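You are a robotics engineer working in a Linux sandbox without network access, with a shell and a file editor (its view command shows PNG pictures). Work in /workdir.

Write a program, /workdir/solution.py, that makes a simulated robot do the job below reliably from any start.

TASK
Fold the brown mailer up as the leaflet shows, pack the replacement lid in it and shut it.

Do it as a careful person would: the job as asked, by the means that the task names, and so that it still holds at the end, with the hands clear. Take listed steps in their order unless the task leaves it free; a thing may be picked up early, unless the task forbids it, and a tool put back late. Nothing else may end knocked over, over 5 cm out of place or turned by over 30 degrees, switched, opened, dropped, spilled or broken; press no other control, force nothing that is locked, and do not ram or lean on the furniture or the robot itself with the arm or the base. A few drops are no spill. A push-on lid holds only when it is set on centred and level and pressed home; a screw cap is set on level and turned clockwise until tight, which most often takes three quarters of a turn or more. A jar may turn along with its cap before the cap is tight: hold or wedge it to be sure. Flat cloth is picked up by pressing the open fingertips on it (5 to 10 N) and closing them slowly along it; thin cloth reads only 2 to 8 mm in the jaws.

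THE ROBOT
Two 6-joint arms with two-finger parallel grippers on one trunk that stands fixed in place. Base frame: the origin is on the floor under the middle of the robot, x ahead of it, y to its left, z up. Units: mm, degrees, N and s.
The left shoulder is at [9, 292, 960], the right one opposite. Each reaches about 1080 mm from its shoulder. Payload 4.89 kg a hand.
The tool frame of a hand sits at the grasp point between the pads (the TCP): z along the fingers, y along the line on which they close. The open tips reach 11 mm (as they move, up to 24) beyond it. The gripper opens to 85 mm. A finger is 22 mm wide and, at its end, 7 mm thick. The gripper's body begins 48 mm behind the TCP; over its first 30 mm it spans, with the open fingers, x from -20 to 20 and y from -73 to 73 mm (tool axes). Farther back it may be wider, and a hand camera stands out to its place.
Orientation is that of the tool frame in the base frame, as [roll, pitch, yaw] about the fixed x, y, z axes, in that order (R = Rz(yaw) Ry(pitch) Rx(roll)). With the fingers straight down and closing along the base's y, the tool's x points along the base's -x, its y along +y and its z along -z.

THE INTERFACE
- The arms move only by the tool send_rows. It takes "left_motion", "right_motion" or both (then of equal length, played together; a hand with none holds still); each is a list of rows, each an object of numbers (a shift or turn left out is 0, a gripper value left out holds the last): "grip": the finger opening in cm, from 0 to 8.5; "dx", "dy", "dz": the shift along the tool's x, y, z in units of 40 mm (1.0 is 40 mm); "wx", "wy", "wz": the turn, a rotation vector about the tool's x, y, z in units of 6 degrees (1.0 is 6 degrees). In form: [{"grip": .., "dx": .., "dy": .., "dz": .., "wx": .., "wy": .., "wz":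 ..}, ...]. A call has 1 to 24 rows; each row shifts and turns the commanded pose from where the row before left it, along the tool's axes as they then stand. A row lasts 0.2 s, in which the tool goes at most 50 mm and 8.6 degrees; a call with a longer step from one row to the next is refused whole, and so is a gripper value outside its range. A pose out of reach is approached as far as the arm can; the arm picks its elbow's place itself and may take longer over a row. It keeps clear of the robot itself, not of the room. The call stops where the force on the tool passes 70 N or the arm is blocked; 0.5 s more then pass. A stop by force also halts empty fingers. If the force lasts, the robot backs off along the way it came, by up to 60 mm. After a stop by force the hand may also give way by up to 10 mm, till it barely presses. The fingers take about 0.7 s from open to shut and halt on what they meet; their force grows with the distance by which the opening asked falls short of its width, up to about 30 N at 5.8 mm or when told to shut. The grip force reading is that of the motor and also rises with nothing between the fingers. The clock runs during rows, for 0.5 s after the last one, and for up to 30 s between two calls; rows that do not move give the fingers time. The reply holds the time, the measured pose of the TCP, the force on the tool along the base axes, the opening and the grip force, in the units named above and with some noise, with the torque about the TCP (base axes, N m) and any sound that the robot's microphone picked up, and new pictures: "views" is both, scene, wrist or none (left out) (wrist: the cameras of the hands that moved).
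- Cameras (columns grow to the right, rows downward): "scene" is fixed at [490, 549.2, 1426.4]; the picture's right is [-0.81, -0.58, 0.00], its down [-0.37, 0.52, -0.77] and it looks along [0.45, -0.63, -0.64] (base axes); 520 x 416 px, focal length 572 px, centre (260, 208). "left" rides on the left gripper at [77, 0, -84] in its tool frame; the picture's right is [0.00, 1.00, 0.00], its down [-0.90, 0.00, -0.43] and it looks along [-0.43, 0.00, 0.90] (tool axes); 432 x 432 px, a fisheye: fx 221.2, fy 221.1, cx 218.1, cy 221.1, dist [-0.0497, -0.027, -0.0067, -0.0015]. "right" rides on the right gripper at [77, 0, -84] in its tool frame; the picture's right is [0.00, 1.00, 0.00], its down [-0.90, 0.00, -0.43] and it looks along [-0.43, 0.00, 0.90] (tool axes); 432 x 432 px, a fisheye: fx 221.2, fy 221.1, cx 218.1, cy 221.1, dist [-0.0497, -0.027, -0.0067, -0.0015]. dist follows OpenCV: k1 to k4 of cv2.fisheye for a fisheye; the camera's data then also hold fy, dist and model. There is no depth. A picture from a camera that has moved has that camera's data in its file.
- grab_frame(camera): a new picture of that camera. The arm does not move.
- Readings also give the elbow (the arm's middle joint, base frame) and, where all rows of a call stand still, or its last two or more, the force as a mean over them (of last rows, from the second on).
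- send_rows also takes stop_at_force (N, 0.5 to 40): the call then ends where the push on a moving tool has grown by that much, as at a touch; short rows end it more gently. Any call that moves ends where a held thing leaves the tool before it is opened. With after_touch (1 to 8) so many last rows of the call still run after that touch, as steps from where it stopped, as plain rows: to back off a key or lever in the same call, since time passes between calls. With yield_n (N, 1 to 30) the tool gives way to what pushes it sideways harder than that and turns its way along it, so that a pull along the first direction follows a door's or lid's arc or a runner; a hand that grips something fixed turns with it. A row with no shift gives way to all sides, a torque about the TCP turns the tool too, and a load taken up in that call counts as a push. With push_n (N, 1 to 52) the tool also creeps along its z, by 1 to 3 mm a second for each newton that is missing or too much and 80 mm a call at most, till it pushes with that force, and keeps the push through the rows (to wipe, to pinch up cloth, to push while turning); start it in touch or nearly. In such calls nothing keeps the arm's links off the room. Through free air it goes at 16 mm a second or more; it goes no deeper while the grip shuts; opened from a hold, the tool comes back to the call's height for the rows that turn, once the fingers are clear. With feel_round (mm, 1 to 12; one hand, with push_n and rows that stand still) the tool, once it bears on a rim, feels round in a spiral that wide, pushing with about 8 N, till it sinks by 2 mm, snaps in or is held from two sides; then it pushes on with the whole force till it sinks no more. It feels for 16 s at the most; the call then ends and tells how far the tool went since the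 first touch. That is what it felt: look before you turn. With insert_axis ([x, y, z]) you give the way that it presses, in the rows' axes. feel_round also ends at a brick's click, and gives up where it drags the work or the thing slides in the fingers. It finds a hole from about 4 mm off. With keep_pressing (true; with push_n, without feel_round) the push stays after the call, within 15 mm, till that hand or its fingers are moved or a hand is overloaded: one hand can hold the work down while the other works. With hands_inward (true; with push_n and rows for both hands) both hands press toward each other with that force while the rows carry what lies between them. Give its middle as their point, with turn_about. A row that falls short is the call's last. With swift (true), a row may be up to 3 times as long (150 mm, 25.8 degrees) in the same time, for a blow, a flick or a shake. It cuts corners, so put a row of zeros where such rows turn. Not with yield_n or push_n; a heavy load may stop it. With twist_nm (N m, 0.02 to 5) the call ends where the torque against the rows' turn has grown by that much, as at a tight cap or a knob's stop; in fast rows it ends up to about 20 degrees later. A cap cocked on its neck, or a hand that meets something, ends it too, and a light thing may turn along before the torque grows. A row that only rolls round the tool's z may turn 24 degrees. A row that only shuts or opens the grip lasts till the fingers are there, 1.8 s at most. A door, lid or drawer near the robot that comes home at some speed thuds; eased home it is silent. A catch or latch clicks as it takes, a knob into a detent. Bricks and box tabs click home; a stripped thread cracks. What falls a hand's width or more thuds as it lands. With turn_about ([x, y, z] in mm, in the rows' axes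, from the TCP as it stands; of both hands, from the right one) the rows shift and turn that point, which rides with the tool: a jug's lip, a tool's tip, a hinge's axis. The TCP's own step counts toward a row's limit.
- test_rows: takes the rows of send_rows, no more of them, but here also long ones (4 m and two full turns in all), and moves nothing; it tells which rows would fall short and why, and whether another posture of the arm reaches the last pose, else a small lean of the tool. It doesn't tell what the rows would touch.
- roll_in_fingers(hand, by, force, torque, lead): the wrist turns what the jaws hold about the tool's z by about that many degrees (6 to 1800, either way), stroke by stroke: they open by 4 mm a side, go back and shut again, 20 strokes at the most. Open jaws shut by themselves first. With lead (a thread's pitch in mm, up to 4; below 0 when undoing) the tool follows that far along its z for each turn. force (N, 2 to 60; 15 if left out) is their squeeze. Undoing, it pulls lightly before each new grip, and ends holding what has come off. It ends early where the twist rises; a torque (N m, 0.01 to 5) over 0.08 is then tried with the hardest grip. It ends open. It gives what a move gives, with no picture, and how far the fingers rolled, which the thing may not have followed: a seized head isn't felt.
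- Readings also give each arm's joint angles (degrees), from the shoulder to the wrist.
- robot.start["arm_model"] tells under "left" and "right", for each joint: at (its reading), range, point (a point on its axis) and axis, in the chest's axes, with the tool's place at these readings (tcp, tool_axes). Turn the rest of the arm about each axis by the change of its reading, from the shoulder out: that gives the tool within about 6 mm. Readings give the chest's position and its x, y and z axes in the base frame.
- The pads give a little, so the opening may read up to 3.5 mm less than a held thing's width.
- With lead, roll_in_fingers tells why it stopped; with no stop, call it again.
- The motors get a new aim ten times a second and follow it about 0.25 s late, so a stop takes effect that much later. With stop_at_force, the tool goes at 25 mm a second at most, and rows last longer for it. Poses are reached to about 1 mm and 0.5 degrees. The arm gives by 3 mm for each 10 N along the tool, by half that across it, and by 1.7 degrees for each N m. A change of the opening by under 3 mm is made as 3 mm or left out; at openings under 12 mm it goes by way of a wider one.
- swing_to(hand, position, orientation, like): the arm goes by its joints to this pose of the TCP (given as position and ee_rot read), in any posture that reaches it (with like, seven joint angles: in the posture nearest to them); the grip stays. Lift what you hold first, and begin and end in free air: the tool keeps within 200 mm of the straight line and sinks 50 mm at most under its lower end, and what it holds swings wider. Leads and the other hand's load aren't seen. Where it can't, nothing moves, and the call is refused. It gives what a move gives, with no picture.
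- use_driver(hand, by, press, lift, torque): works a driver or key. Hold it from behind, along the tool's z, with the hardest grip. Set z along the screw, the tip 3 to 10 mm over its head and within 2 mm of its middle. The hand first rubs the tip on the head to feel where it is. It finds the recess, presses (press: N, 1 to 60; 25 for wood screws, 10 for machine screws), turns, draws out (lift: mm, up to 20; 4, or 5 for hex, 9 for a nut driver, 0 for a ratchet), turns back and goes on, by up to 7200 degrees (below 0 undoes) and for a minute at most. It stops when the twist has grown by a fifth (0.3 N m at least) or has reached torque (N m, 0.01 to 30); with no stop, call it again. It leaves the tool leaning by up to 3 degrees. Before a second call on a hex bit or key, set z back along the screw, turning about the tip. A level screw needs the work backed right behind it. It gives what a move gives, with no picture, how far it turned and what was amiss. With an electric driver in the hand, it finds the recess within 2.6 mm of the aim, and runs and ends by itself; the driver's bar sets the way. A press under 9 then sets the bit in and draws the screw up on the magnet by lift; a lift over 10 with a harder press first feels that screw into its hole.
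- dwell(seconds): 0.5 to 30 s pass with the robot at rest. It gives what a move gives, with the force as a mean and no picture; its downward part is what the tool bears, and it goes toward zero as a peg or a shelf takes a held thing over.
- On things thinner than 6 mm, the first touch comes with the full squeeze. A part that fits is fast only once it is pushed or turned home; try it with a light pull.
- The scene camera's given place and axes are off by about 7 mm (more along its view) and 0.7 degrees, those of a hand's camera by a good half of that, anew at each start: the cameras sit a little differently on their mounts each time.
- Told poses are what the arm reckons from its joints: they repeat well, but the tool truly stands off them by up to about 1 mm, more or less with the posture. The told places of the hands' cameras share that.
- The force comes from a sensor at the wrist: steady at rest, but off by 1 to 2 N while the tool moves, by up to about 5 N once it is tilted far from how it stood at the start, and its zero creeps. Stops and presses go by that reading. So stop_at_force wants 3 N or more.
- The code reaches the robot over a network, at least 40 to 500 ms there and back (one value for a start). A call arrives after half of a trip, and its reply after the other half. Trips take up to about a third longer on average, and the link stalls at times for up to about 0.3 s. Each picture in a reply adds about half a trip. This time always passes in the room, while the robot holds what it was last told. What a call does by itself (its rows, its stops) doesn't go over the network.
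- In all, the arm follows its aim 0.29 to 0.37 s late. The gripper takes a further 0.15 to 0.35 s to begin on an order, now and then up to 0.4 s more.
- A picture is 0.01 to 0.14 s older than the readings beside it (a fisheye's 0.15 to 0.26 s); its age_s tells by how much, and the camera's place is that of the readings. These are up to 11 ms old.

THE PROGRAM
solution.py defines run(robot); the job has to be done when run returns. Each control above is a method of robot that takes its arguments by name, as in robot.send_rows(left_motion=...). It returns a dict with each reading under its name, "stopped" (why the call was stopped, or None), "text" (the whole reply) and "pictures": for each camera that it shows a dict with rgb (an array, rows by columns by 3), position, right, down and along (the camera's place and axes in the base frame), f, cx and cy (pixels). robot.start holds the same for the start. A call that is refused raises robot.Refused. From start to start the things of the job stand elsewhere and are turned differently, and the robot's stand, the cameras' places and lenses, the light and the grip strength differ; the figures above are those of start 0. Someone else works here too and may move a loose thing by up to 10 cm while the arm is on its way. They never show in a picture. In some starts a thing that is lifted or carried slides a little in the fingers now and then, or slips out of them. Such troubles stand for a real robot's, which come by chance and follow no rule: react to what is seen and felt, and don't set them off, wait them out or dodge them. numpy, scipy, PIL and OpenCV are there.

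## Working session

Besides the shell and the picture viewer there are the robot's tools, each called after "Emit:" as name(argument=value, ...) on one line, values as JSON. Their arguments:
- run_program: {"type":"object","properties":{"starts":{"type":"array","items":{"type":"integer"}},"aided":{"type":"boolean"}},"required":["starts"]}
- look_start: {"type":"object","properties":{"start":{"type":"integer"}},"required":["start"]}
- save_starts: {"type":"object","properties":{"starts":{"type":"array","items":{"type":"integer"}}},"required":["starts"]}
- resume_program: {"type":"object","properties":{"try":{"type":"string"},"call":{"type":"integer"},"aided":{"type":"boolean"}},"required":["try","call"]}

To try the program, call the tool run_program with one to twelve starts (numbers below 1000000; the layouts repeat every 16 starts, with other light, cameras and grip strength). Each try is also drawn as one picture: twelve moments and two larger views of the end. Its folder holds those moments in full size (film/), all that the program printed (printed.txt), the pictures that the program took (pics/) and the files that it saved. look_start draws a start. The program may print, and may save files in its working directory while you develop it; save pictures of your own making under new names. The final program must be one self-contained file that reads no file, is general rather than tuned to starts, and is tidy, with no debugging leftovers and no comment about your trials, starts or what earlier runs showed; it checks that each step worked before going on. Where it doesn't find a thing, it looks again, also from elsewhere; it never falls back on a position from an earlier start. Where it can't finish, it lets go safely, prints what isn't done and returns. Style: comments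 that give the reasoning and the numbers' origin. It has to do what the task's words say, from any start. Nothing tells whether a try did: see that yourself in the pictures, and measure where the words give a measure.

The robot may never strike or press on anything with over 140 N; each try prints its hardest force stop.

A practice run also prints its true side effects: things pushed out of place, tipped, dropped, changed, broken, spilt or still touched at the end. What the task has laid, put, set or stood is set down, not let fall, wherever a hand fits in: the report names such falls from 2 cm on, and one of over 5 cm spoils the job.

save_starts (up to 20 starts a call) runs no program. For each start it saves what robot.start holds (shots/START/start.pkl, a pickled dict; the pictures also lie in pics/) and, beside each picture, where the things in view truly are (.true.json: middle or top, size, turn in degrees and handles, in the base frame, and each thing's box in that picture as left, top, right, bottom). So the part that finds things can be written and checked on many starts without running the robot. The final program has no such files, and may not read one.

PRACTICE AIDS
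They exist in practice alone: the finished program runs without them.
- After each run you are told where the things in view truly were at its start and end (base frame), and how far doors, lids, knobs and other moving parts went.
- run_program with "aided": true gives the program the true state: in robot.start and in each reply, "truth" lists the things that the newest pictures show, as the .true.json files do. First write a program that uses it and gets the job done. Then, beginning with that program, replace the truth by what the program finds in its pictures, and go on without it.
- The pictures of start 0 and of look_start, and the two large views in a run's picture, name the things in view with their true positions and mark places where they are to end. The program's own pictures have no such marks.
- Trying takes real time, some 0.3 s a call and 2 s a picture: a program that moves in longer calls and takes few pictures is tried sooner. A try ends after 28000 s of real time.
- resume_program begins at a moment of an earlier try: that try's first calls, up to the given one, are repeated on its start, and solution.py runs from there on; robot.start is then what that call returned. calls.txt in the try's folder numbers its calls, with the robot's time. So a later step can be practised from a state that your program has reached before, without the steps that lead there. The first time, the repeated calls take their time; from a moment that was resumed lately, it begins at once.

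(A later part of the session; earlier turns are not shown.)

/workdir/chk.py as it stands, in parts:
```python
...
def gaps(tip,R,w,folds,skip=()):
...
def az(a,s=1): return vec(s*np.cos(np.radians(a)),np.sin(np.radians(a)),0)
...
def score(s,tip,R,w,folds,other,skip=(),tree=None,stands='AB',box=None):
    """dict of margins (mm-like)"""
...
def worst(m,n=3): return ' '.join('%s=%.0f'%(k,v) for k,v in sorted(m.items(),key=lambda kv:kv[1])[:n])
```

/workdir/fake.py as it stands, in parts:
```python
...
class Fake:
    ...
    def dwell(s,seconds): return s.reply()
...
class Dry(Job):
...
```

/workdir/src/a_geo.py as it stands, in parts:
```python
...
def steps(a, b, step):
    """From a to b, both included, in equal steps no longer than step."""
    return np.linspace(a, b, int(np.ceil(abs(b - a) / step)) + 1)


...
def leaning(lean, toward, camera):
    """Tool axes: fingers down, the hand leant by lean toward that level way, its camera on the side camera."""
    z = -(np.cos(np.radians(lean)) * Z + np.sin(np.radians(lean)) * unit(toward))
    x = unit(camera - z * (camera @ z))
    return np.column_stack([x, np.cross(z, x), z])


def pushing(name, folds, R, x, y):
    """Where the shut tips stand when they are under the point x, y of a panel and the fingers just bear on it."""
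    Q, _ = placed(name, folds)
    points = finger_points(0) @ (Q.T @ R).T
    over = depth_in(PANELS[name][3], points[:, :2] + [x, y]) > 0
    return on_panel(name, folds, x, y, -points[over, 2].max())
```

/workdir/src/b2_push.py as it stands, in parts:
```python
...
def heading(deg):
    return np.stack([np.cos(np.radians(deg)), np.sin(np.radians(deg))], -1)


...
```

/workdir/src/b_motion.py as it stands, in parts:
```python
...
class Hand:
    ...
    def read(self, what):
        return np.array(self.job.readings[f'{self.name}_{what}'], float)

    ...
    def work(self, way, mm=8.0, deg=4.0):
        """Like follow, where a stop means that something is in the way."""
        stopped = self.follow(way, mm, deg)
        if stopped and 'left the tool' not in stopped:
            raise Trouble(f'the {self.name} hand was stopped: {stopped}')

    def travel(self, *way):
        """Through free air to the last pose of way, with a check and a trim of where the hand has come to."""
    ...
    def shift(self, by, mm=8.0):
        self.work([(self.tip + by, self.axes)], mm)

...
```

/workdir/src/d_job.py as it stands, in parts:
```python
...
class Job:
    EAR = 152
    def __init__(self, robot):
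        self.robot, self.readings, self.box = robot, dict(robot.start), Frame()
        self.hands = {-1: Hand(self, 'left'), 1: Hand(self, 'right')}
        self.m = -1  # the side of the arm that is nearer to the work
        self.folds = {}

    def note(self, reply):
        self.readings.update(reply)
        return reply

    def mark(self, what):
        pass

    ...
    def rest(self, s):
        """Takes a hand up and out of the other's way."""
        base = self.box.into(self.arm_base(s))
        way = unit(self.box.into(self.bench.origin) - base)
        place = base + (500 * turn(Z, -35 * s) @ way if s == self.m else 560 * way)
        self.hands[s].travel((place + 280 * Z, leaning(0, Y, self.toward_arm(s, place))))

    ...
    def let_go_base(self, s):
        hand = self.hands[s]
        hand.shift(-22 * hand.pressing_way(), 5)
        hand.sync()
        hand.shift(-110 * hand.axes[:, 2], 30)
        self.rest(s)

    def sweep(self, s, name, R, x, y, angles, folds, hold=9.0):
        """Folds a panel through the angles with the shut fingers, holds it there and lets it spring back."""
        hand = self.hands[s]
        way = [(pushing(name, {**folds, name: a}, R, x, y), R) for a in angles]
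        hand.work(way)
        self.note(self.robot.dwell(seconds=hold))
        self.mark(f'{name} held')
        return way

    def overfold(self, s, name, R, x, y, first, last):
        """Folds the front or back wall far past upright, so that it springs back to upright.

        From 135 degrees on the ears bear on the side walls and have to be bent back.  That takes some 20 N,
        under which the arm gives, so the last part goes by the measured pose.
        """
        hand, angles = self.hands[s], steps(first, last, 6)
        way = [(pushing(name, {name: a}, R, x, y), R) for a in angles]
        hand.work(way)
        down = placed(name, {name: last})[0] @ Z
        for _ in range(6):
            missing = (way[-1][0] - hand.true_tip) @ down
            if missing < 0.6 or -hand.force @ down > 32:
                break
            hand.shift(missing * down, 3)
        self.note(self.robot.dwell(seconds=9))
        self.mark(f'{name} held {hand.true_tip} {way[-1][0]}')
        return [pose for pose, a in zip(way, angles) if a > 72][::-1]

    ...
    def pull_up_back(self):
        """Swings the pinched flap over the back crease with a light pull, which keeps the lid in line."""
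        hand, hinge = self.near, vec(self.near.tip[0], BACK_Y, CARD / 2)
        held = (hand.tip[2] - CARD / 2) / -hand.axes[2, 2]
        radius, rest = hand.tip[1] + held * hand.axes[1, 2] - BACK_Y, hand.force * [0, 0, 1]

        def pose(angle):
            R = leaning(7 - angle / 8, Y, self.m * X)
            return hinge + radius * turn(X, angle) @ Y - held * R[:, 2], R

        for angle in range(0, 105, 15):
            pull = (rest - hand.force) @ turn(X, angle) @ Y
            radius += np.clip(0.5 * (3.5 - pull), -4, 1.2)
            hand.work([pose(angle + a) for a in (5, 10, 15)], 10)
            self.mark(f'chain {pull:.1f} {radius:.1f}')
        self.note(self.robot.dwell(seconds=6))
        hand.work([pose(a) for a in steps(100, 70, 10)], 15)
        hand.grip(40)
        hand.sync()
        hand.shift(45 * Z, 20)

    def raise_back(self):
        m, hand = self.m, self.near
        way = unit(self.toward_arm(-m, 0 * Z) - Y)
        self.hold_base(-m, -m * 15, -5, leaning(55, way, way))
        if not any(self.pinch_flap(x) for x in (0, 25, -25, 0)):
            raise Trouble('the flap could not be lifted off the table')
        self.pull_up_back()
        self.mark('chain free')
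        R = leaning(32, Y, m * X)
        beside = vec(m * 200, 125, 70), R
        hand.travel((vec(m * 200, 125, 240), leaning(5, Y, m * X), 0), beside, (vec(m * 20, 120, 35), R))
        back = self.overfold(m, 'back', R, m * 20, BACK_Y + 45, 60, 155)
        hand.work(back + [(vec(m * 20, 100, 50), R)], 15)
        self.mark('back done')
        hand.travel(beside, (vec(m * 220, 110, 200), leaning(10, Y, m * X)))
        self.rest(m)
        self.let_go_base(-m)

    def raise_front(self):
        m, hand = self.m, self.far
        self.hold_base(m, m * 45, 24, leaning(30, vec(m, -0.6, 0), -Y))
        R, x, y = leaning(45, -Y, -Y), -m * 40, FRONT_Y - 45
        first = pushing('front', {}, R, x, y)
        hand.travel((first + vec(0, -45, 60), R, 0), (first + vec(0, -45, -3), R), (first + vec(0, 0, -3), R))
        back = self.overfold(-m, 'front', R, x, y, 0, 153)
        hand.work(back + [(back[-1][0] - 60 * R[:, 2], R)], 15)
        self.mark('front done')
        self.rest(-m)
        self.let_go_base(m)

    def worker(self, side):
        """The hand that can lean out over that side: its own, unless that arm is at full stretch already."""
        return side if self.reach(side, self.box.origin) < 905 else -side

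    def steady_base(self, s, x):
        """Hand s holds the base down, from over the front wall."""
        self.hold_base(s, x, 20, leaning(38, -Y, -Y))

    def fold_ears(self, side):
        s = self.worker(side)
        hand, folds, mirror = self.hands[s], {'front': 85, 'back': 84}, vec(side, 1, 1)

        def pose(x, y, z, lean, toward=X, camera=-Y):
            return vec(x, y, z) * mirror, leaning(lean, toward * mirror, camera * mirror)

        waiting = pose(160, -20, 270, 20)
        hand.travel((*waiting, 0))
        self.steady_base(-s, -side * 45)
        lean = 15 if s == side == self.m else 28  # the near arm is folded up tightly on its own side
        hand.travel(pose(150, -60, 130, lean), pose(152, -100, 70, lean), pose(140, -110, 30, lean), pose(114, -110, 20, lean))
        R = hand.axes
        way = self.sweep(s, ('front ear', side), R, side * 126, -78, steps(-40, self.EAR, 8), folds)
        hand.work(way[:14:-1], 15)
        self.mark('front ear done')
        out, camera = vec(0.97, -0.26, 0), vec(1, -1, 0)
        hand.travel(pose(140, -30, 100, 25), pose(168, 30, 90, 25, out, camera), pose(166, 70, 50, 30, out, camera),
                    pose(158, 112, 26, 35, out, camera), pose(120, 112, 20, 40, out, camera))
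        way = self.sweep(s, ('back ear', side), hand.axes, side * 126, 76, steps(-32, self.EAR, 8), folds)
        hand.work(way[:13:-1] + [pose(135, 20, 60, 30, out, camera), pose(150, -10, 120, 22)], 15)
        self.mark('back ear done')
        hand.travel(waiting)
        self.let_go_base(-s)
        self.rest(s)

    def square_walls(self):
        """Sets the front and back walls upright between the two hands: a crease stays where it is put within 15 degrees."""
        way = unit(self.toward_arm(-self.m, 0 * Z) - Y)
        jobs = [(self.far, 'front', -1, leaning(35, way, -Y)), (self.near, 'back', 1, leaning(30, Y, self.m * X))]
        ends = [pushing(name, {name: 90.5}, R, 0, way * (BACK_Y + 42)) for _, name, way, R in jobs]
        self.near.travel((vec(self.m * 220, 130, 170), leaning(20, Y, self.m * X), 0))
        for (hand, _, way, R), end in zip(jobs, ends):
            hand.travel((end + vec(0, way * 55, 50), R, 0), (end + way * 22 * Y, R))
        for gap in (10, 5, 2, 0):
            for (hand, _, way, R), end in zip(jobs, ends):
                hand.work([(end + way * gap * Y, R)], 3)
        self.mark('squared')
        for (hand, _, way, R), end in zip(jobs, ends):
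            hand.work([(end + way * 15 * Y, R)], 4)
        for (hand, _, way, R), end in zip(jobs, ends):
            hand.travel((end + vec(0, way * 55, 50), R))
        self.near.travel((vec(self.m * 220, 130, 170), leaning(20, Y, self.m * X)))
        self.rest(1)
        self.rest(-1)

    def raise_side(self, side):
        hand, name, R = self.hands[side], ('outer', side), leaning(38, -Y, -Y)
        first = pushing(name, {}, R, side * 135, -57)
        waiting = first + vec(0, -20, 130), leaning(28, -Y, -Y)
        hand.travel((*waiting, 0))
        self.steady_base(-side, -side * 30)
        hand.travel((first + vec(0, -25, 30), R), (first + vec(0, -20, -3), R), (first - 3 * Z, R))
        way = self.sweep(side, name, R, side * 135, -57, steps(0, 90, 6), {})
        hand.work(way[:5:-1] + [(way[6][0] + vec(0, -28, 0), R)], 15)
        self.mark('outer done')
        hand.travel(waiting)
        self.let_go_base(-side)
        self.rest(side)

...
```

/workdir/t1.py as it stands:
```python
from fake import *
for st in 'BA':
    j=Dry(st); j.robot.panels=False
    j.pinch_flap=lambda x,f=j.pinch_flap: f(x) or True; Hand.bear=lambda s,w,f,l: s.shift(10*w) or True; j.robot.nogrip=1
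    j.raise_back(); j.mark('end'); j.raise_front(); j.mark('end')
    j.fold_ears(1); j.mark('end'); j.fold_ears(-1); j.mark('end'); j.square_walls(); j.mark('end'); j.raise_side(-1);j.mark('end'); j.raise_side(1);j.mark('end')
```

Emit:
resume_program(try="021_start3", call=94, aided=true)

```text
start 3: the program ran to its end; ended at 326 s after 172 calls; force stops 0; side effects: post box is still touched; picture: runs/028_start3/film.png
truly, at the start (base frame, mm): brown mailer middle [598.0, 566.0, 741.0], turned 8.0 degrees; replacement lid middle [691.0, 350.0, 756.0], turned 157.0 degrees; brown mailer inside top [597.0, 570.0, 743.0], turned 8.0 degrees; brown mailer left wall top middle [444.0, 544.0, 741.0], turned to 0.0 degrees (shut 90.0, open 0.0); brown mailer left outer wall middle [476.0, 549.0, 741.0], turned to -0.0 degrees (shut 90.0, open 0.0); brown mailer left inner wall middle [413.0, 540.0, 741.0], turned to 0.0 degrees (shut 90.0, open 0.0); brown mailer left back ear middle [472.0, 633.0, 741.0], turned to 0.0 degrees (shut 90.0, open 0.0); brown mailer left front ear middle [496.0, 467.0, 741.0], turned to -0.0 degrees (shut 90.0, open 0.0); brown mailer back wall middle [586.0, 651.0, 741.0], turned to -0.0 degrees (shut 90.0, open 0.0); brown mailer left lid wing middle [471.0, 720.0, 741.0], turned to 0.0 degrees (shut 90.0, open 0.0); brown mailer front wall middle [610.0, 482.0, 741.0], turned to 0.0 degrees (shut 90.0, open 0.0); brown mailer lid middle [574.0, 734.0, 741.0], turned to -0.0 degrees (shut 90.0, open 0.0); brown mailer right outer wall middle [719.0, 584.0, 741.0], turned to -0.0 degrees (shut 90.0, open 0.0); brown mailer right back ear middle [699.0, 666.0, 741.0], turned to 0.0 degrees (shut 90.0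, open 0.0); brown mailer tuck flap middle [562.0, 814.0, 741.0], turned to -0.0 degrees (shut 90.0, open 0.0); brown mailer right front ear middle [723.0, 499.0, 741.0], turned to -0.0 degrees (shut 90.0, open 0.0)
truly, at the end (base frame, mm): brown mailer middle [580.0, 353.0, 741.0], turned -61.0 degrees; replacement lid middle [920.0, 339.0, 756.0], turned 163.0 degrees; brown mailer front wall middle [532.0, 327.0, 770.0], turned to 94.4 degrees (shut 90.0, open 0.0); brown mailer left outer wall middle [519.0, 460.0, 742.0], turned to 0.2 degrees (shut 90.0, open 0.0); brown mailer right front ear middle [572.0, 224.0, 770.0], turned to -39.8 degrees (shut 90.0, open 0.0); brown mailer back wall middle [652.0, 394.0, 753.0], turned to 23.4 degrees (shut 90.0, open 0.0); brown mailer left front ear middle [465.0, 414.0, 770.0], turned to -39.8 degrees (shut 90.0, open 0.0); brown mailer left back ear middle [595.0, 494.0, 752.0], turned to -0.0 degrees (shut 90.0, open 0.0); brown mailer left wall top middle [504.0, 488.0, 742.0], turned to -0.1 degrees (shut 90.0, open 0.0); brown mailer right wall top middle [656.0, 218.0, 742.0], turned to -0.0 degrees (shut 90.0, open 0.0); brown mailer right inner wall middle [671.0, 191.0, 742.0], turned to 0.0 degrees (shut 90.0, open 0.0); brown mailer right outer wall middle [640.0, 247.0, 742.0], turned to 0.0 degrees (shut 90.0, open 0.0); brown mailer left inner wall middle [488.0, 516.0, 742.0], turned to -0.1 degrees (shut 90.0, open 0.0); brown mailer left lid wing middle [666.0, 510.0, 804.0], turned to 54.3 degrees (shut 90.0, open 0.0); brown mailer lid middle [718.0, 431.0, 788.0], turned to 2.4 degrees (shut 90.0, open 0.0); brown mailer right back ear middle [707.0, 293.0, 752.0], turned to 0.0 degrees (shut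 90.0, open 0.0)
truly, parts that move: brown mailer left wall top turns from 90 (shut) to 0 (open) degrees: 0 at the start, -0.1 to 0 on the way, -0.1 at the end; brown mailer left outer wall turns from 90 (shut) to 0 (open) degrees: -0 at the start, -0 to 1 on the way, 0.2 at the end; brown mailer left inner wall turns from 90 (shut) to 0 (open) degrees: 0 at the start, -0.1 to 0 on the way, -0.1 at the end; brown mailer left back ear turns from 90 (shut) to 0 (open) degrees: 0 at the start, 0 to 0 on the way, -0 at the end; brown mailer left front ear turns from 90 (shut) to 0 (open) degrees: -0 at the start, -71 to -0 on the way, -39.8 at the end; brown mailer back wall turns from 90 (shut) to 0 (open) degrees: -0 at the start, -0 to 97.9 on the way, 23.4 at the end; brown mailer left lid wing turns from 90 (shut) to 0 (open) degrees: 0 at the start, 0 to 133.4 on the way, 54.3 at the end; brown mailer front wall turns from 90 (shut) to 0 (open) degrees: 0 at the start, 0 to 158.6 on the way, 94.4 at the end
```

```bash
cd /workdir && ./lastlog 200
```

```text
/workdir/runs/028_start3/
#25 edge: off [ 0.1 -1.3] 0.1 |  | l F[ 0 11  1] w32.0 r F[ 0 -1 33] w0.0
#30 flap lifted: off [-0.1 -3.1] 0.2 | flap=47 | l F[-1  9  5] w32.0 r F[ 1 -6 33] w0.0
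#51 edge 2: off [ 0. -3.] 0.2 | flap=24 | l F[0 3 1] w56.8 r F[ 1 -6 32] w0.0
#56 flap up: off [ 0. -3.] 0.2 | flap=58 lid=2 | l F[0 5 1] w57.6 r F[ 1 -5 32] w0.0
#60 flap gripped: off [ 0. -3.] 0.2 | flap=81 | l F[ 0 -3  6] w3.2 r F[ 1 -5 32] w0.0
#64 chain 2.9 168.3: off [ 0.  -2.8] 0.1 | back=10 flap=66 lid=7 | l F[ 0 -4 -1] w3.2 r F[ 1 -5 32] w0.0
#68 chain 5.5 167.3: off [-0.  -3.9] 0.3 tilt 5 z[738.0, 748.0, 743.0, 743.0] | back=15 flap=55 lid=12 | l F[ 0  2 -1] w2.9 r F[ 1 -6 34] w0.0
#72 chain 1.9 168.1: off [ 0.1 -4. ] 0.3 tilt 3 z[739.0, 746.0, 742.0, 743.0] | back=32 flap=42 lid=12 | l F[ 1  1 -1] w2.9 r F[ 1 -6 33] w0.0
#76 chain 4.1 167.8: off [-0.  -3.3] 0.3 tilt 1 z[740.0, 743.0, 742.0, 742.0] | back=50 flap=28 lid=11 | l F[ 2  2 -1] w2.9 r F[ 1 -5 33] w0.0
#80 chain 5.4 166.8: off [-0.2 -2.7] 0.2 | back=68 flap=16 lid=9 | l F[ 2  1 -1] w2.9 r F[ 0 -4 32] w0.0
#84 chain 6.6 165.3: off [-0.2 -2.6] 0.2 | back=83 flap=4 lid=9 | l F[2 2 3] w3.2 r F[ 1 -4 33] w0.0
#88 chain 3.3 165.4: off [-0.2 -2.7] 0.2 | back=98 flap=-10 lid=9 | l F[0 0 6] w2.9 r F[ 1 -3 32] w0.0
#95 chain free: off [-0.4 -2.6] 0.3 | back=51 flap=12 | l F[0 0 0] w40.0 r F[ 1 -4 32] w0.0
#104 back held [-19.6  16.8  22.9] [-20.   16.7  22.6]: off [16.  -5.4] -17.8 | Lw=70 back=21 lid=3 | l F[0 1 1] w0.0 r F[ 6 -6 33] w0.0
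#108 back done: off [16.  -5.3] -17.8 | Lw=54 back=21 flap=11 lid=2 | l F[1 0 1] w0.0 r F[ 6 -6 34] w0.0
#138 front held [ 39.4 -14.7  23.8] [ 40.  -18.4  25.9]: off [-0.4  1. ] 0.3 | Lfe=-71 Lw=54 Rfe=-71 back=23 front=159 lid=2 | l F[ 1  2 31] w0.0 r F[ 2 -8 10] w0.0
#142 front done: off [-0.4  1. ] 0.3 | Lfe=-40 Lw=54 Rfe=-40 back=23 front=94 lid=2 | l F[ 0  1 32] w0.0 r F[ 2 -1 -1] w0.0
#157 walls: off [0. 0.] 0.0 | Lfe=-40 Lw=54 Rfe=-40 back=23 flap=11 front=94 lid=2 | l F[0 0 0] w0.0 r F[-1  0  0] w0.0
   TEXT left hand out of reach, approached as far as the arm can: row 6 (row 6: the arm would meet the other arm; short by 11.0 mm and 0.0 degrees)
   TEXT left hand out of reach, approached as far as the arm can: row 1 (row 1: the arm would meet the other arm; short by 18.0 mm and 0.0 degrees)
   TEXT left hand out of reach, approached as far as the arm can: row 1 (row 1: the arm would meet the other arm; short by 18.0 mm and 0.0 degrees)
   TEXT left hand out of reach, approached as far as the arm can: row 1 (row 1: the arm would meet the other arm; short by 18.0 mm and 0.0 degrees)
TROUBLE the left hand cannot reach its place
#172 trouble: off [-0.2 -0.2] -0.0 | Lfe=-40 Lw=54 Rfe=-40 back=23 front=94 lid=2 | l F[ 1 -1  0] w0.0 r F[ 5  1 32] w0.0
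```

```bash
cd /workdir
python3 - <<'EOF'
p='/workdir/src/d_job.py'; s=open(p).read()
s=s.replace("for angle in range(0, 105, 15):","for angle in range(0, 120, 15):").replace("steps(100, 70, 10)","steps(115, 80, 10)")
s=s.replace("            self.mark(f'chain {pull:.1f} {radius:.1f}')\n        self.note(self.robot.dwell(seconds=6))\n","        self.note(self.robot.dwell(seconds=7))\n        self.mark(f'chain {pull:.1f} {radius:.1f}')\n")
s=s.replace('''        beside = vec(m * 200, 125, 70), R
        hand.travel((vec(m * 200, 125, 240), leaning(5, Y, m * X), 0), beside, (vec(m * 20, 120, 35), R))
''','''        hand.travel((vec(m * 60, 150, 265), leaning(0, Y, m * X), 0), (vec(m * 60, 235, 200), leaning(5, Y, m * X)),
                    (vec(m * 20, 215, 60), leaning(18, Y, m * X)), (vec(m * 20, 120, 35), R))
''')
s=s.replace("hand.travel(beside, (vec(m * 220, 110, 200), leaning(10, Y, m * X)))","hand.travel((vec(m * 60, 140, 60), R), (vec(m * 220, 130, 200), leaning(10, Y, m * X)))")
s=s.replace("toward=X, camera=-Y):","toward=X, camera=vec(1, -2, 0)):")
s=s.replace('''        self.steady_base(-s, -side * 45)
        lean = 15''','''        self.steady_base(-s, -side * (45 if side == self.m else 70))  # the far side's ears come first
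        lean = 15''')
open(p,'w').write(s)
EOF
python3 t1.py | grep -v ':: $'
```

```text
B back held [-20.   16.7  22.6] [-20.   16.7  22.6] :: l:hands=25[-20 17 23]
B back done :: l:hands=25[-20 17 23]
B ('front ear', 1) held :: l:arms link.w1=17[ 114 -110  20]
A back held [-20.   16.7  22.6] [-20.   16.7  22.6] :: l:hands=25[-20 17 23]
A back done :: l:hands=25[-20 17 23]
A end :: l:arms upper.w3=19[ 0 120 94]
```

Emit:
resume_program(try="021_start3", call=94, aided=true)

```text
start 3: the program ran to its end; ended at 708 s after 415 calls; force stops 0; side effects: none; picture: runs/029_start3/film.png
truly, at the start (base frame, mm): brown mailer middle [598.0, 566.0, 741.0], turned 8.0 degrees; replacement lid middle [691.0, 350.0, 756.0], turned 157.0 degrees; brown mailer inside top [597.0, 570.0, 743.0], turned 8.0 degrees; brown mailer left wall top middle [444.0, 544.0, 741.0], turned to 0.0 degrees (shut 90.0, open 0.0); brown mailer left outer wall middle [476.0, 549.0, 741.0], turned to -0.0 degrees (shut 90.0, open 0.0); brown mailer left inner wall middle [413.0, 540.0, 741.0], turned to 0.0 degrees (shut 90.0, open 0.0); brown mailer left back ear middle [472.0, 633.0, 741.0], turned to 0.0 degrees (shut 90.0, open 0.0); brown mailer left front ear middle [496.0, 467.0, 741.0], turned to -0.0 degrees (shut 90.0, open 0.0); brown mailer back wall middle [586.0, 651.0, 741.0], turned to -0.0 degrees (shut 90.0, open 0.0); brown mailer left lid wing middle [471.0, 720.0, 741.0], turned to 0.0 degrees (shut 90.0, open 0.0); brown mailer front wall middle [610.0, 482.0, 741.0], turned to 0.0 degrees (shut 90.0, open 0.0); brown mailer lid middle [574.0, 734.0, 741.0], turned to -0.0 degrees (shut 90.0, open 0.0); brown mailer right outer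 wall middle [719.0, 584.0, 741.0], turned to -0.0 degrees (shut 90.0, open 0.0); brown mailer right back ear middle [699.0, 666.0, 741.0], turned to 0.0 degrees (shut 90.0, open 0.0); brown mailer tuck flap middle [562.0, 814.0, 741.0], turned to -0.0 degrees (shut 90.0, open 0.0); brown mailer right front ear middle [723.0, 499.0, 741.0], turned to -0.0 degrees (shut 90.0, open 0.0)
truly, at the end (base frame, mm): brown mailer middle [579.0, 371.0, 741.0], turned -40.0 degrees; brown mailer inside top [581.0, 374.0, 743.0], turned -40.0 degrees; brown mailer left lid wing middle [551.0, 499.0, 852.0], turned to 1.0 degrees (shut 90.0, open 0.0); brown mailer tuck flap middle [646.0, 452.0, 927.0], turned to 2.7 degrees (shut 90.0, open 0.0); brown mailer left inner wall middle [457.0, 472.0, 808.0], turned to -0.0 degrees (shut 90.0, open 0.0); brown mailer lid middle [631.0, 434.0, 851.0], turned to -11.3 degrees (shut 90.0, open 0.0); brown mailer left wall top middle [474.0, 458.0, 786.0], turned to -0.1 degrees (shut 90.0, open 0.0); brown mailer left back ear middle [529.0, 459.0, 772.0], turned to 79.2 degrees (shut 90.0, open 0.0); brown mailer left outer wall middle [491.0, 443.0, 762.0], turned to 45.9 degrees (shut 90.0, open 0.0); brown mailer left front ear middle [487.0, 405.0, 770.0], turned to 83.8 degrees (shut 90.0, open 0.0); brown mailer back wall middle [617.0, 417.0, 770.0], turned to 82.7 degrees (shut 90.0, open 0.0); brown mailer right lid wing middle [710.0, 367.0, 852.0], turned to 2.8 degrees (shut 90.0, open 0.0); brown mailer front wall middle [542.0, 326.0, 770.0], turned to 87.5 degrees (shut 90.0, open 0.0); brown mailer right front ear middle [628.0, 287.0, 770.0], turned to 86.8 degrees (shut 90.0, open 0.0)
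truly, parts that move: brown mailer left wall top turns from 90 (shut) to 0 (open) degrees: 0 at the start, -0.1 to 0 on the way, -0.1 at the end; brown mailer left outer wall turns from 90 (shut) to 0 (open) degrees: -0 at the start, -0 to 89.6 on the way, 45.9 at the end; brown mailer left inner wall turns from 90 (shut) to 0 (open) degrees: 0 at the start, 0 to 0 on the way, -0 at the end; brown mailer left back ear turns from 90 (shut) to 0 (open) degrees: 0 at the start, -63.4 to 133.7 on the way, 79.2 at the end; brown mailer left front ear turns from 90 (shut) to 0 (open) degrees: -0 at the start, -69.9 to 152.7 on the way, 83.8 at the end; brown mailer back wall turns from 90 (shut) to 0 (open) degrees: -0 at the start, -0 to 156.3 on the way, 82.7 at the end; brown mailer left lid wing turns from 90 (shut) to 0 (open) degrees: 0 at the start, 0 to 1.7 on the way, 1 at the end; brown mailer front wall turns from 90 (shut) to 0 (open) degrees: 0 at the start, 0 to 158.3 on the way, 87.5 at the end
```

```bash
cd /workdir && ./lastlog 200
```

```text
/workdir/runs/029_start3/
#24 edge: off [ 0.1 -1.1] 0.0 |  | l F[1 9 1] w31.6 r F[ 0  0 33] w0.0
#29 flap lifted: off [ 0.2 -3.2] 0.2 | flap=48 | l F[-1  9  5] w32.0 r F[ 1 -6 33] w0.0
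#48 edge 2: off [ 0.2 -3.2] 0.2 | flap=25 | l F[2 4 1] w56.8 r F[ 0 -4 32] w0.0
#53 flap up: off [ 0.3 -3.2] 0.2 | flap=59 | l F[-1  5  2] w57.2 r F[ 1 -5 32] w0.0
#57 flap gripped: off [ 0.3 -3.2] 0.2 | flap=80 | l F[-1 -4  5] w3.6 r F[ 1 -4 32] w0.0
#69 chain -0.8 168.9: off [-0.  -2.8] 0.2 | back=114 flap=-23 lid=7 | l F[4 0 3] w2.9 r F[ 0 -4 32] w0.0
#75 chain free: off [ 0.1 -3.1] 0.2 | back=62 flap=5 | l F[0 0 0] w40.0 r F[ 0 -4 33] w0.0
#86 back held [-19.6  13.4  19.9] [-20.   16.7  22.6]: off [ 0.2 -3. ] 0.3 | Lbe=-63 Rbe=-63 back=156 flap=3 lid=-29 | l F[ 0  3 18] w0.0 r F[ 0 -3 32] w0.0
#90 back done: off [ 0.1 -3.1] 0.3 | Lbe=-34 Rbe=-34 back=92 flap=3 lid=-13 | l F[0 1 1] w0.0 r F[ 0 -4 33] w0.0
#120 front held [ 40.8 -14.8  23.7] [ 40.  -18.4  25.9]: off [-0.4  1.4] 0.7 | Lbe=-34 Lfe=-70 Rbe=-34 Rfe=-70 back=90 front=158 lid=-13 | l F[ 3  3 31] w0.0 r F[ 2 -8 10] w0.0
#124 front done: off [-0.4  1.5] 0.7 | Lbe=-34 Lfe=-39 Rbe=-34 Rfe=-39 back=90 flap=3 front=94 lid=-13 | l F[ 1  1 32] w0.0 r F[ 2 -2 -1] w0.0
#136 walls: off [0. 0.] 0.0 | Lbe=-34 Lfe=-39 Rfe=-39 back=90 flap=3 front=94 lid=-13 | l F[0 0 0] w0.0 r F[0 0 0] w0.0
#154 ('front ear', 1) held: off [-0.2  1.1] 0.8 | Lbe=-34 Lfe=-39 Rbe=-34 Rfe=147 back=90 front=84 | l F[1 0 1] w0.0 r F[ 1  0 32] w0.0
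#158 front ear done: off [-0.2  1.1] 0.8 | Lbe=-34 Lfe=-39 Rbe=-34 Rfe=87 back=90 front=83 | l F[0 0 1] w0.0 r F[ 1  0 31] w0.0
#168 ('back ear', 1) held: off [-2.4  9.3] 7.5 | Lbe=-34 Lfe=-39 Rbe=131 Rfe=87 Rw=3 back=88 front=83 lid=-14 | l F[ 1 -1  1] w0.0 r F[-4  0 31] w0.0
#172 back ear done: off [-2.1  9. ] 7.3 | Lbe=-34 Lfe=-39 Rbe=77 Rfe=70 Rw=3 back=84 front=82 lid=-14 | l F[0 0 0] w0.0 r F[-4  0 31] w0.0
#200 ('front ear', -1) held: off [ 2.8 16.1] 2.4 | Lbe=-34 Lfe=152 Rbe=77 Rfe=70 Rw=3 back=84 flap=3 front=79 lid=-14 | l F[-1  1  0] w0.0 r F[ 5  5 32] w0.0
#204 front ear done: off [ 2.8 16. ] 2.4 | Lbe=-34 Lfe=91 Rbe=77 Rfe=70 Rw=3 back=84 front=78 lid=-14 | l F[0 1 0] w0.0 r F[ 5  5 33] w0.0
#213 ('back ear', -1) held: off [ 3.2 16.6] 1.0 | Lbe=134 Lfe=91 Rbe=77 Rfe=70 Rw=3 back=87 front=78 lid=-14 | l F[-1  1 -2] w0.0 r F[ 6  2 33] w0.0
#217 back ear done: off [ 3.3 16.5] 1.1 | Lbe=79 Lfe=91 Rbe=77 Rfe=70 Rw=3 back=85 front=78 lid=-14 | l F[-1  1  0] w0.0 r F[ 5  3 32] w0.0
#235 ears: off [0. 0.] 0.0 | Lbe=79 Lfe=91 Rfe=70 Rw=3 back=85 flap=3 front=78 lid=-14 | l F[0 0 0] w0.0 r F[0 0 0] w0.0
#258 squared: off [-0.2 -2.6] -0.6 tilt 4 z[740.0, 748.0, 744.0, 745.0] | Lbe=79 Lfe=91 Rbe=77 Rfe=70 Rw=3 back=92 flap=3 front=92 lid=-10 | l F[0 2 2] w0.0 r F[ 1 -3  0] w0.0
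#281 square: off [0. 0.] 0.0 | Lbe=79 Lfe=91 Rfe=70 Rw=3 back=92 flap=3 front=92 lid=-10 | l F[0 0 0] w0.0 r F[0 0 0] w0.0
#299 ('outer', -1) held: off [-0.  -0.1] -0.2 | Lbe=90 Lfe=91 Lo=90 Rbe=77 Rfe=70 Rw=3 back=84 flap=3 front=92 lid=-10 | l F[-2 -1 -3] w0.0 r F[ 0  0 31] w0.0
#303 outer done: off [ 0.1 -0.2] -0.1 | Lbe=82 Lfe=91 Lo=50 Rbe=77 Rfe=70 Rw=3 back=84 front=92 lid=-10 | l F[ 0  0 -2] w0.0 r F[ 0  1 31] w0.0
#332 ('outer', 1) held: off [ 0.5 -0.4] -0.0 | Lbe=79 Lfe=91 Lo=50 Rbe=90 Rfe=90 Ro=90 Rw=3 back=81 flap=3 front=81 lid=-11 | l F[-3  3 31] w0.0 r F[ 4 -4 -2] w0.0
#336 outer done: off [ 0.4 -0.4] 0.0 | Lbe=79 Lfe=91 Lo=50 Rbe=80 Rfe=87 Ro=50 Rw=3 back=81 front=81 lid=-11 | l F[-3  3 31] w0.0 r F[ 1 -1 -1] w0.0
#350 outer: off [ 0.4 -0.5] -0.0 | Lbe=79 Lfe=91 Lo=50 Rfe=87 Rw=3 back=81 flap=3 front=81 lid=-11 | l F[0 0 0] w0.0 r F[0 0 0] w0.0
#369 chain upright: off [-0.8 -1.5] 1.6 | Lbe=79 Lfe=87 Lo=49 Rbe=89 Rfe=89 Ri=3 Ro=87 Rt=4 Rw=3 back=80 front=87 lid=-11 | l F[ 1 -1  1] w46.0 r F[ 2  2 31] w0.0
#373 inner level: off [-0.8 -1.4] 1.9 | Lbe=79 Lfe=86 Lo=49 Rbe=90 Rfe=90 Ri=26 Ro=90 Rt=60 Rw=3 back=81 front=87 lid=-11 | l F[ 0 -1  4] w46.8 r F[ 1  1 31] w0.0
#377 inner down: off [-0.8 -1.4] 2.1 | Lbe=80 Lfe=86 Lo=47 Rbe=90 Rfe=90 Ri=60 Ro=90 Rt=70 Rw=3 back=82 front=87 lid=-11 | l F[-1  0  2] w46.4 r F[ 2  1 31] w0.0
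#381 width 38: off [-0.8 -1.4] 2.1 | Lbe=80 Lfe=86 Lo=47 Rfe=89 Ri=69 Ro=87 Rt=72 Rw=3 back=83 front=87 lid=-11 | l F[-1  1  3] w38.0 r F[ 2  1 31] w0.0
#385 width 30: off [-0.9 -1.5] 2.0 | Lbe=80 Lfe=86 Lo=47 Rfe=89 Ri=80 Ro=88 Rt=72 Rw=3 back=83 front=87 lid=-11 | l F[-2  0  0] w30.4 r F[ 2  0 31] w0.0
#389 width 24: off [-0.8 -1.4] 2.1 | Lbe=80 Lfe=86 Lo=47 Rfe=89 Ri=88 Ro=88 Rt=73 Rw=3 back=83 front=87 lid=-11 | l F[-2  0  0] w24.8 r F[ 2  0 31] w0.0
#393 width 18: off [-0.5 -1.6] 2.3 | Lbe=80 Lfe=86 Lo=47 Rfe=89 Ri=96 Ro=89 Rt=73 Rw=3 back=83 front=87 lid=-11 | l F[-2  0  0] w17.9 r F[ 2  0 31] w0.0
#397 width 12: off [-0.6 -1.5] 2.3 | Lbe=80 Lfe=85 Lo=47 Rbe=89 Rfe=90 Ri=105 Ro=90 Rt=70 Rw=3 back=83 front=87 lid=-11 | l F[-6 -2  3] w13.3 r F[ 2  0 31] w0.0
#401 pinched: off [-0.5 -1.6] 2.3 | Lbe=80 Lfe=85 Lo=47 Rbe=90 Rfe=90 Ri=110 Ro=90 Rt=70 Rw=3 back=83 front=87 lid=-11 | l F[-5 -2  2] w10.0 r F[ 2  0 31] w0.0
#406 let go: off [-0.4 -1.5] 2.3 | Lbe=80 Lfe=85 Lo=47 Rbe=81 Rfe=87 Ri=63 Ro=52 Rt=42 Rw=3 back=83 front=87 lid=-11 | l F[0 0 1] w30.4 r F[ 2  0 31] w0.0
```

```bash
cd /workdir
cat > t1.py <<'EOF'
from chk import *
out,cam=vec(.97,-.26,0),vec(1,-1,0)
for e in (-34,-20):
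  F={'front':85,'back':90,'lid':-10,'flap':3,('front ear',1):87,('back ear',1):e}
  R=leaning(40,out,cam)
  for t,Rr in [((166,70,50),leaning(30,out,cam)),((158,112,26),leaning(35,out,cam)),((140,112,23),R),((120,112,20),R)]:
    print(e,t,[(round(g),p,n) for g,p,n in gaps(vec(*t),Rr,0,F)[:3]])
  for a in (-32,-16,0,20,40):
    t=pushing(('back ear',1),{'back':84,('back ear',1):a},R,126,76); print('  ',a,t,[(round(g),p,n) for g,p,n in gaps(t,R,0,{**F,('back ear',1):max(a,e)})[:3]])
import itertools
F={'front':85,'back':88,'lid':-8,'flap':3,('front ear',1):87}
for angs in ((-30,-10),(10,30),(60,90),(125,152)):
  res=[]
  for lean,a,c in itertools.product((20,30,40),(-45,-30,-15,0,15,30),(-135,-110,-90,-70,-45,-20,0)):
    R=leaning(lean,az(a),az(c)); M={}
    for ang in angs:
        f={**F,('back ear',1):ang}; t=pushing(('back ear',1),f,R,128,78)
        for k,v in score(-1,t,R,0,f,None,skip=['Rbe'],stands='B').items(): M[k+'@%d'%ang]=v
    res.append((min(M.values()),lean,a,c,worst(M,2),np.round(t)))
  print(angs)
  for r in sorted(res,key=lambda r:-r[0])[:5]: print('  ',r[1:])
EOF
time python3 t1.py
```

```text
-34 (166, 70, 50) [(28, 'link', 'Rw'), (28, 'fing', 'Rbe'), (41, 'fing', 'Rw')]
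-34 (158, 112, 26) [(24, 'link', 'Rw'), (26, 'fing', 'Rbe'), (37, 'link', 'Rbe')]
-34 (140, 112, 23) [(11, 'fing', 'Rbe'), (14, 'link', 'Rw'), (24, 'link', 'Rbe')]
-34 (120, 112, 20) [(-3, 'link', 'Rw'), (3, 'fing', 'Rbe'), (10, 'link', 'Rbe')]
   -32 [ 98.6 112.5  15.2] [(-3, 'link', 'Rw'), (0, 'link', 'Rbe'), (4, 'body', 'Rw')]
   -16 [116.1  97.9  16.8] [(-3, 'link', 'Rw'), (3, 'link', 'Rbe'), (4, 'fing', 'Rbe')]
   0 [126.   84.1  18.2] [(4, 'fing', 'Rbe'), (5, 'link', 'Rw'), (7, 'link', 'Rbe')]
   20 [130.2  63.6  20.4] [(3, 'fing', 'Rbe'), (9, 'fing', 'Ro'), (12, 'link', 'Rbe')]
   40 [127.   46.7  22.1] [(2, 'fing', 'Rbe'), (11, 'fing', 'Ro'), (16, 'fing', 'Rt')]
-20 (166, 70, 50) [(21, 'fing', 'Rbe'), (28, 'link', 'Rw'), (41, 'fing', 'Rw')]
-20 (158, 112, 26) [(24, 'link', 'Rw'), (27, 'fing', 'Rbe'), (36, 'link', 'Rbe')]
-20 (140, 112, 23) [(14, 'link', 'Rw'), (18, 'fing', 'Rbe'), (23, 'link', 'Rbe')]
-20 (120, 112, 20) [(-3, 'link', 'Rw'), (12, 'link', 'Rbe'), (14, 'fing', 'Rbe')]
   -32 [ 98.6 112.5  15.2] [(-3, 'link', 'Rw'), (2, 'link', 'Rbe'), (4, 'body', 'Rw')]
   -16 [116.1  97.9  16.8] [(-3, 'link', 'Rw'), (3, 'link', 'Rbe'), (4, 'fing', 'Rbe')]
   0 [126.   84.1  18.2] [(4, 'fing', 'Rbe'), (5, 'link', 'Rw'), (7, 'link', 'Rbe')]
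   20 [130.2  63.6  20.4] [(3, 'fing', 'Rbe'), (9, 'fing', 'Ro'), (12, 'link', 'Rbe')]
   40 [127.   46.7  22.1] [(2, 'fing', 'Rbe'), (11, 'fing', 'Ro'), (16, 'fing', 'Rt')]
(-30, -10)
   (40, 30, -110, 'link-Rbe@-30=21 link-Rbe@-10=26', array([125.,  79.,  22.]))
   (40, 30, -90, 'link-Rw@-10=16 link-Rbe@-30=21', array([125.,  76.,  22.]))
   (40, 15, 0, 'link-Rbe@-30=16 link-Rbe@-10=22', array([125.,  80.,  22.]))
   (40, 15, -110, 'link-Rbe@-30=16 link-Rbe@-10=22', array([125.,  80.,  22.]))
   (40, 30, 0, 'link-Rw@-30=13 link-Rw@-10=24', array([125.,  79.,  22.]))
(10, 30)
   (40, -15, -20, 'fing-Ro@30=19 fing-Ro@10=20', array([130.,  51.,  23.]))
   (40, 15, -20, 'fing-Ro@30=18 fing-Ro@10=21', array([128.,  47.,  23.]))
   (40, 30, -135, 'fing-Ro@30=18 fing-Ro@10=22', array([128.,  48.,  23.]))
   (40, 15, 0, 'fing-Ro@30=18 fing-Ro@10=20', array([129.,  49.,  23.]))
   (40, 0, -20, 'fing-Ro@30=18 fing-Ro@10=21', array([129.,  48.,  23.]))
(60, 90)
   (30, -30, -110, 'fing-Rfe@90=22 link-Rw@60=24', array([103.,  19.,  24.]))
   (40, -30, -110, 'fing-Rfe@90=21 fing-Ro@60=24', array([101.,  19.,  24.]))
   (30, -45, -135, 'fing-Rfe@90=20 link-Rw@60=24', array([104.,  19.,  24.]))
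   (40, 0, -90, 'fing-Rfe@90=20 link-Rw@60=21', array([96., 19., 24.]))
   (40, -15, -20, 'fing-Rfe@90=20 fing-Ro@60=20', array([100.,  19.,  24.]))
(125, 152)
   (20, -45, -70, 'fing-Rfe@125=11 box-Rw@152=15', array([62., 29., 24.]))
   (30, -30, -90, 'fing-Rfe@125=11 link-Rfe@152=15', array([62., 29., 24.]))
   (30, -30, -70, 'fing-Rfe@125=11 box-Rw@152=14', array([61., 30., 24.]))
   (20, -45, -90, 'fing-Rfe@125=10 box-Rw@152=19', array([62., 27., 24.]))
   (40, -30, -90, 'link-Rfe@152=8 link-Rfe@125=9', array([61., 30., 24.]))
real	0m21.950s
user	0m21.741s
sys	0m0.135s
```

```bash
cd /workdir && python3 - <<'EOF'
p='/workdir/src/d_job.py'; s=open(p).read()
a=s.index("    def sweep(self"); b=s.index("    def overfold(self")
s=s[:a]+'''    def sweep(self, s, name, way, back_to):
        """Folds a panel along the poses of way, holds it while the crease sets and eases it back."""
        self.hands[s].work(way)
        self.note(self.robot.dwell(seconds=9))
        self.mark(f'{name} held')
        self.hands[s].work(way[:back_to:-1], 15)

'''+s[b:]
a=s.index("        for _ in range(6):\n            missing"); b=s.index("        self.mark(f'{name} held {hand.true_tip}")
s=s[:a]+'''        for _ in range(6):
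            missing = min((way[-1][0] - hand.true_tip) @ down, 0.4 * (30 + hand.force @ down))
            hand.work([(hand.tip + 0.7 * missing * down, R)] * 8, 3)
'''+s[b:]
s=s.replace("BACK_Y + 45, 60, 155)","BACK_Y + 45, 60, 154)").replace("R, x, y, 0, 153)\n","R, x, y, 0, 152)\n")
a=s.index("    def fold_ears(self"); b=s.index("    def square_walls(self")
s=s[:a]+'''    def fold_ears(self, side):
        s = self.worker(side)
        hand, mirror = self.hands[s], vec(side, 1, 1)

        def axes(lean, toward, camera=-100):
            return leaning(lean, mirror * [*heading(toward), 0], mirror * [*heading(camera), 0])

        def pose(x, y, z, *tilt):
            return vec(x, y, z) * mirror, axes(*tilt)

        def on_ear(wall, y, angle, *tilt):
            name, R = (f'{wall} ear', side), axes(*tilt)
            # Past 90 degrees the push leans the wall outward a little.
            return pushing(name, {wall: np.interp(angle, [90, 150], [89, 81]), name: angle}, R, side * 127, y), R

        waiting = pose(160, -20, 270, 20, 0, -80)
        hand.travel((*waiting, 0))
        self.steady_base(-s, -side * (45 if side == self.m else 70))  # the far side's ears come first
        tilt = 15 if s == side == self.m else 28, 10, -63  # the near arm is folded up tightly on its own side
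        hand.travel(pose(150, -60, 130, *tilt), pose(152, -95, 70, *tilt), pose(140, -106, 30, *tilt),
                    pose(118, -106, 20, *tilt))
        self.sweep(s, 'front ear', [on_ear('front', -78, a, *tilt) for a in steps(-32, 154, 8)], 13)
        self.mark('front ear done')
        # The hand's lean swings round with the back ear, so that the knuckles pass the wing above it.
        hand.travel(pose(140, -30, 100, 25, 0), pose(168, 30, 90, 25, 0), pose(168, 70, 50, 30, 10),
                    pose(160, 106, 26, 34, 22), pose(122, 104, 22, 40, 25))
        self.sweep(s, 'back ear', [on_ear('back', 78, a, np.interp(a, [70, 130], [40, 28]),
                                          np.interp(a, [0, 60, 130], [25, -5, -35])) for a in steps(-32, 154, 8)], 13)
        hand.work([pose(135, 15, 60, 30, -5), pose(150, -10, 120, 22, 0)], 15)
        self.mark('back ear done')
        hand.travel(waiting)
        self.let_go_base(-s)
        self.rest(s)

'''+s[b:]
s=s.replace('''        way = self.sweep(side, name, R, side * 135, -57, steps(0, 90, 6), {})
        hand.work(way[:5:-1] + [(way[6][0] + vec(0, -28, 0), R)], 15)
''','''        self.sweep(side, name, [(pushing(name, {name: a}, R, side * 135, -57), R) for a in steps(0, 90, 6)], 5)
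        hand.shift(-28 * Y, 15)
''')
s=s.replace("{name: 90.5}, R, 0, way","{name: 88.5}, R, 0, way").replace("    EAR = 152\n","")
open(p,'w').write(s)
EOF
cat > t1.py <<'EOF'
from fake import *
import fake
for st in 'BA':
    j=Dry(st,{'front':88,'back':88,'lid':-10,'flap':3}); j.limit=22
    og=fake.gaps; fake.gaps=lambda *a: [g for g in og(*a) if not g[2].endswith('e') or g[1]!='fing'and g[2][1:]!='fe' and g[2][1:]!='be']
    j.fold_ears(1); j.mark('end'); j.fold_ears(-1); j.mark('end')
    j.folds.update({('outer',1):50,('outer',-1):50}); j.folds.update({(n,s):90 for n in('front ear','back ear') for s in(1,-1)}); fake.gaps=og
    j.square_walls(); j.mark('end')
EOF
time python3 t1.py | grep -v ':: $'
```

```text
B back ear held :: l:link-Rw=-0[128 64 23]
B back ear held :: l:link-Lw=-0[-128  64  23]
B squared :: l:link-lid=-3[ 0 89 43] r:fing-front=-3[ 0 -67 43] l:link-flap=-3[ 0 67 43] l:fing-back=-2[ 0 67 43] l:fing-lid=1[ 0 67 43] l:body-lid=2[ 0 67 43] l:body-flap=6[ 0 67 43]
B end :: l:link-lid=-3[ 0 70 43] l:link-flap=-2[ 0 70 43] r:fing-front=2[ 0 -71 43] l:fing-back=4[ 0 70 43] l:fing-lid=4[ 0 70 43] l:body-lid=6[ 0 70 43]
A back ear held :: r:link-Rw=-0[128 64 23]
A back ear held :: l:link-Lw=-0[-128  64  23]
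A squared :: l:link-lid=-3[ 0 89 43] r:fing-front=-3[ 0 -68 43] l:link-flap=-3[ 0 67 43] l:fing-back=-2[ 0 67 43] l:fing-lid=1[ 0 67 43] l:body-lid=2[ 0 67 43] l:body-flap=6[ 0 67 43]
A end :: l:link-lid=-3[ 0 70 43] l:link-flap=-2[ 0 70 43] r:fing-front=2[ 0 -71 43] l:fing-back=4[ 0 70 43] l:fing-lid=4[ 0 70 43] l:body-lid=6[ 0 70 43] l:arms upper.w3=17[ 0 122 93]
real	0m13.880s
user	0m13.868s
sys	0m0.076s
```

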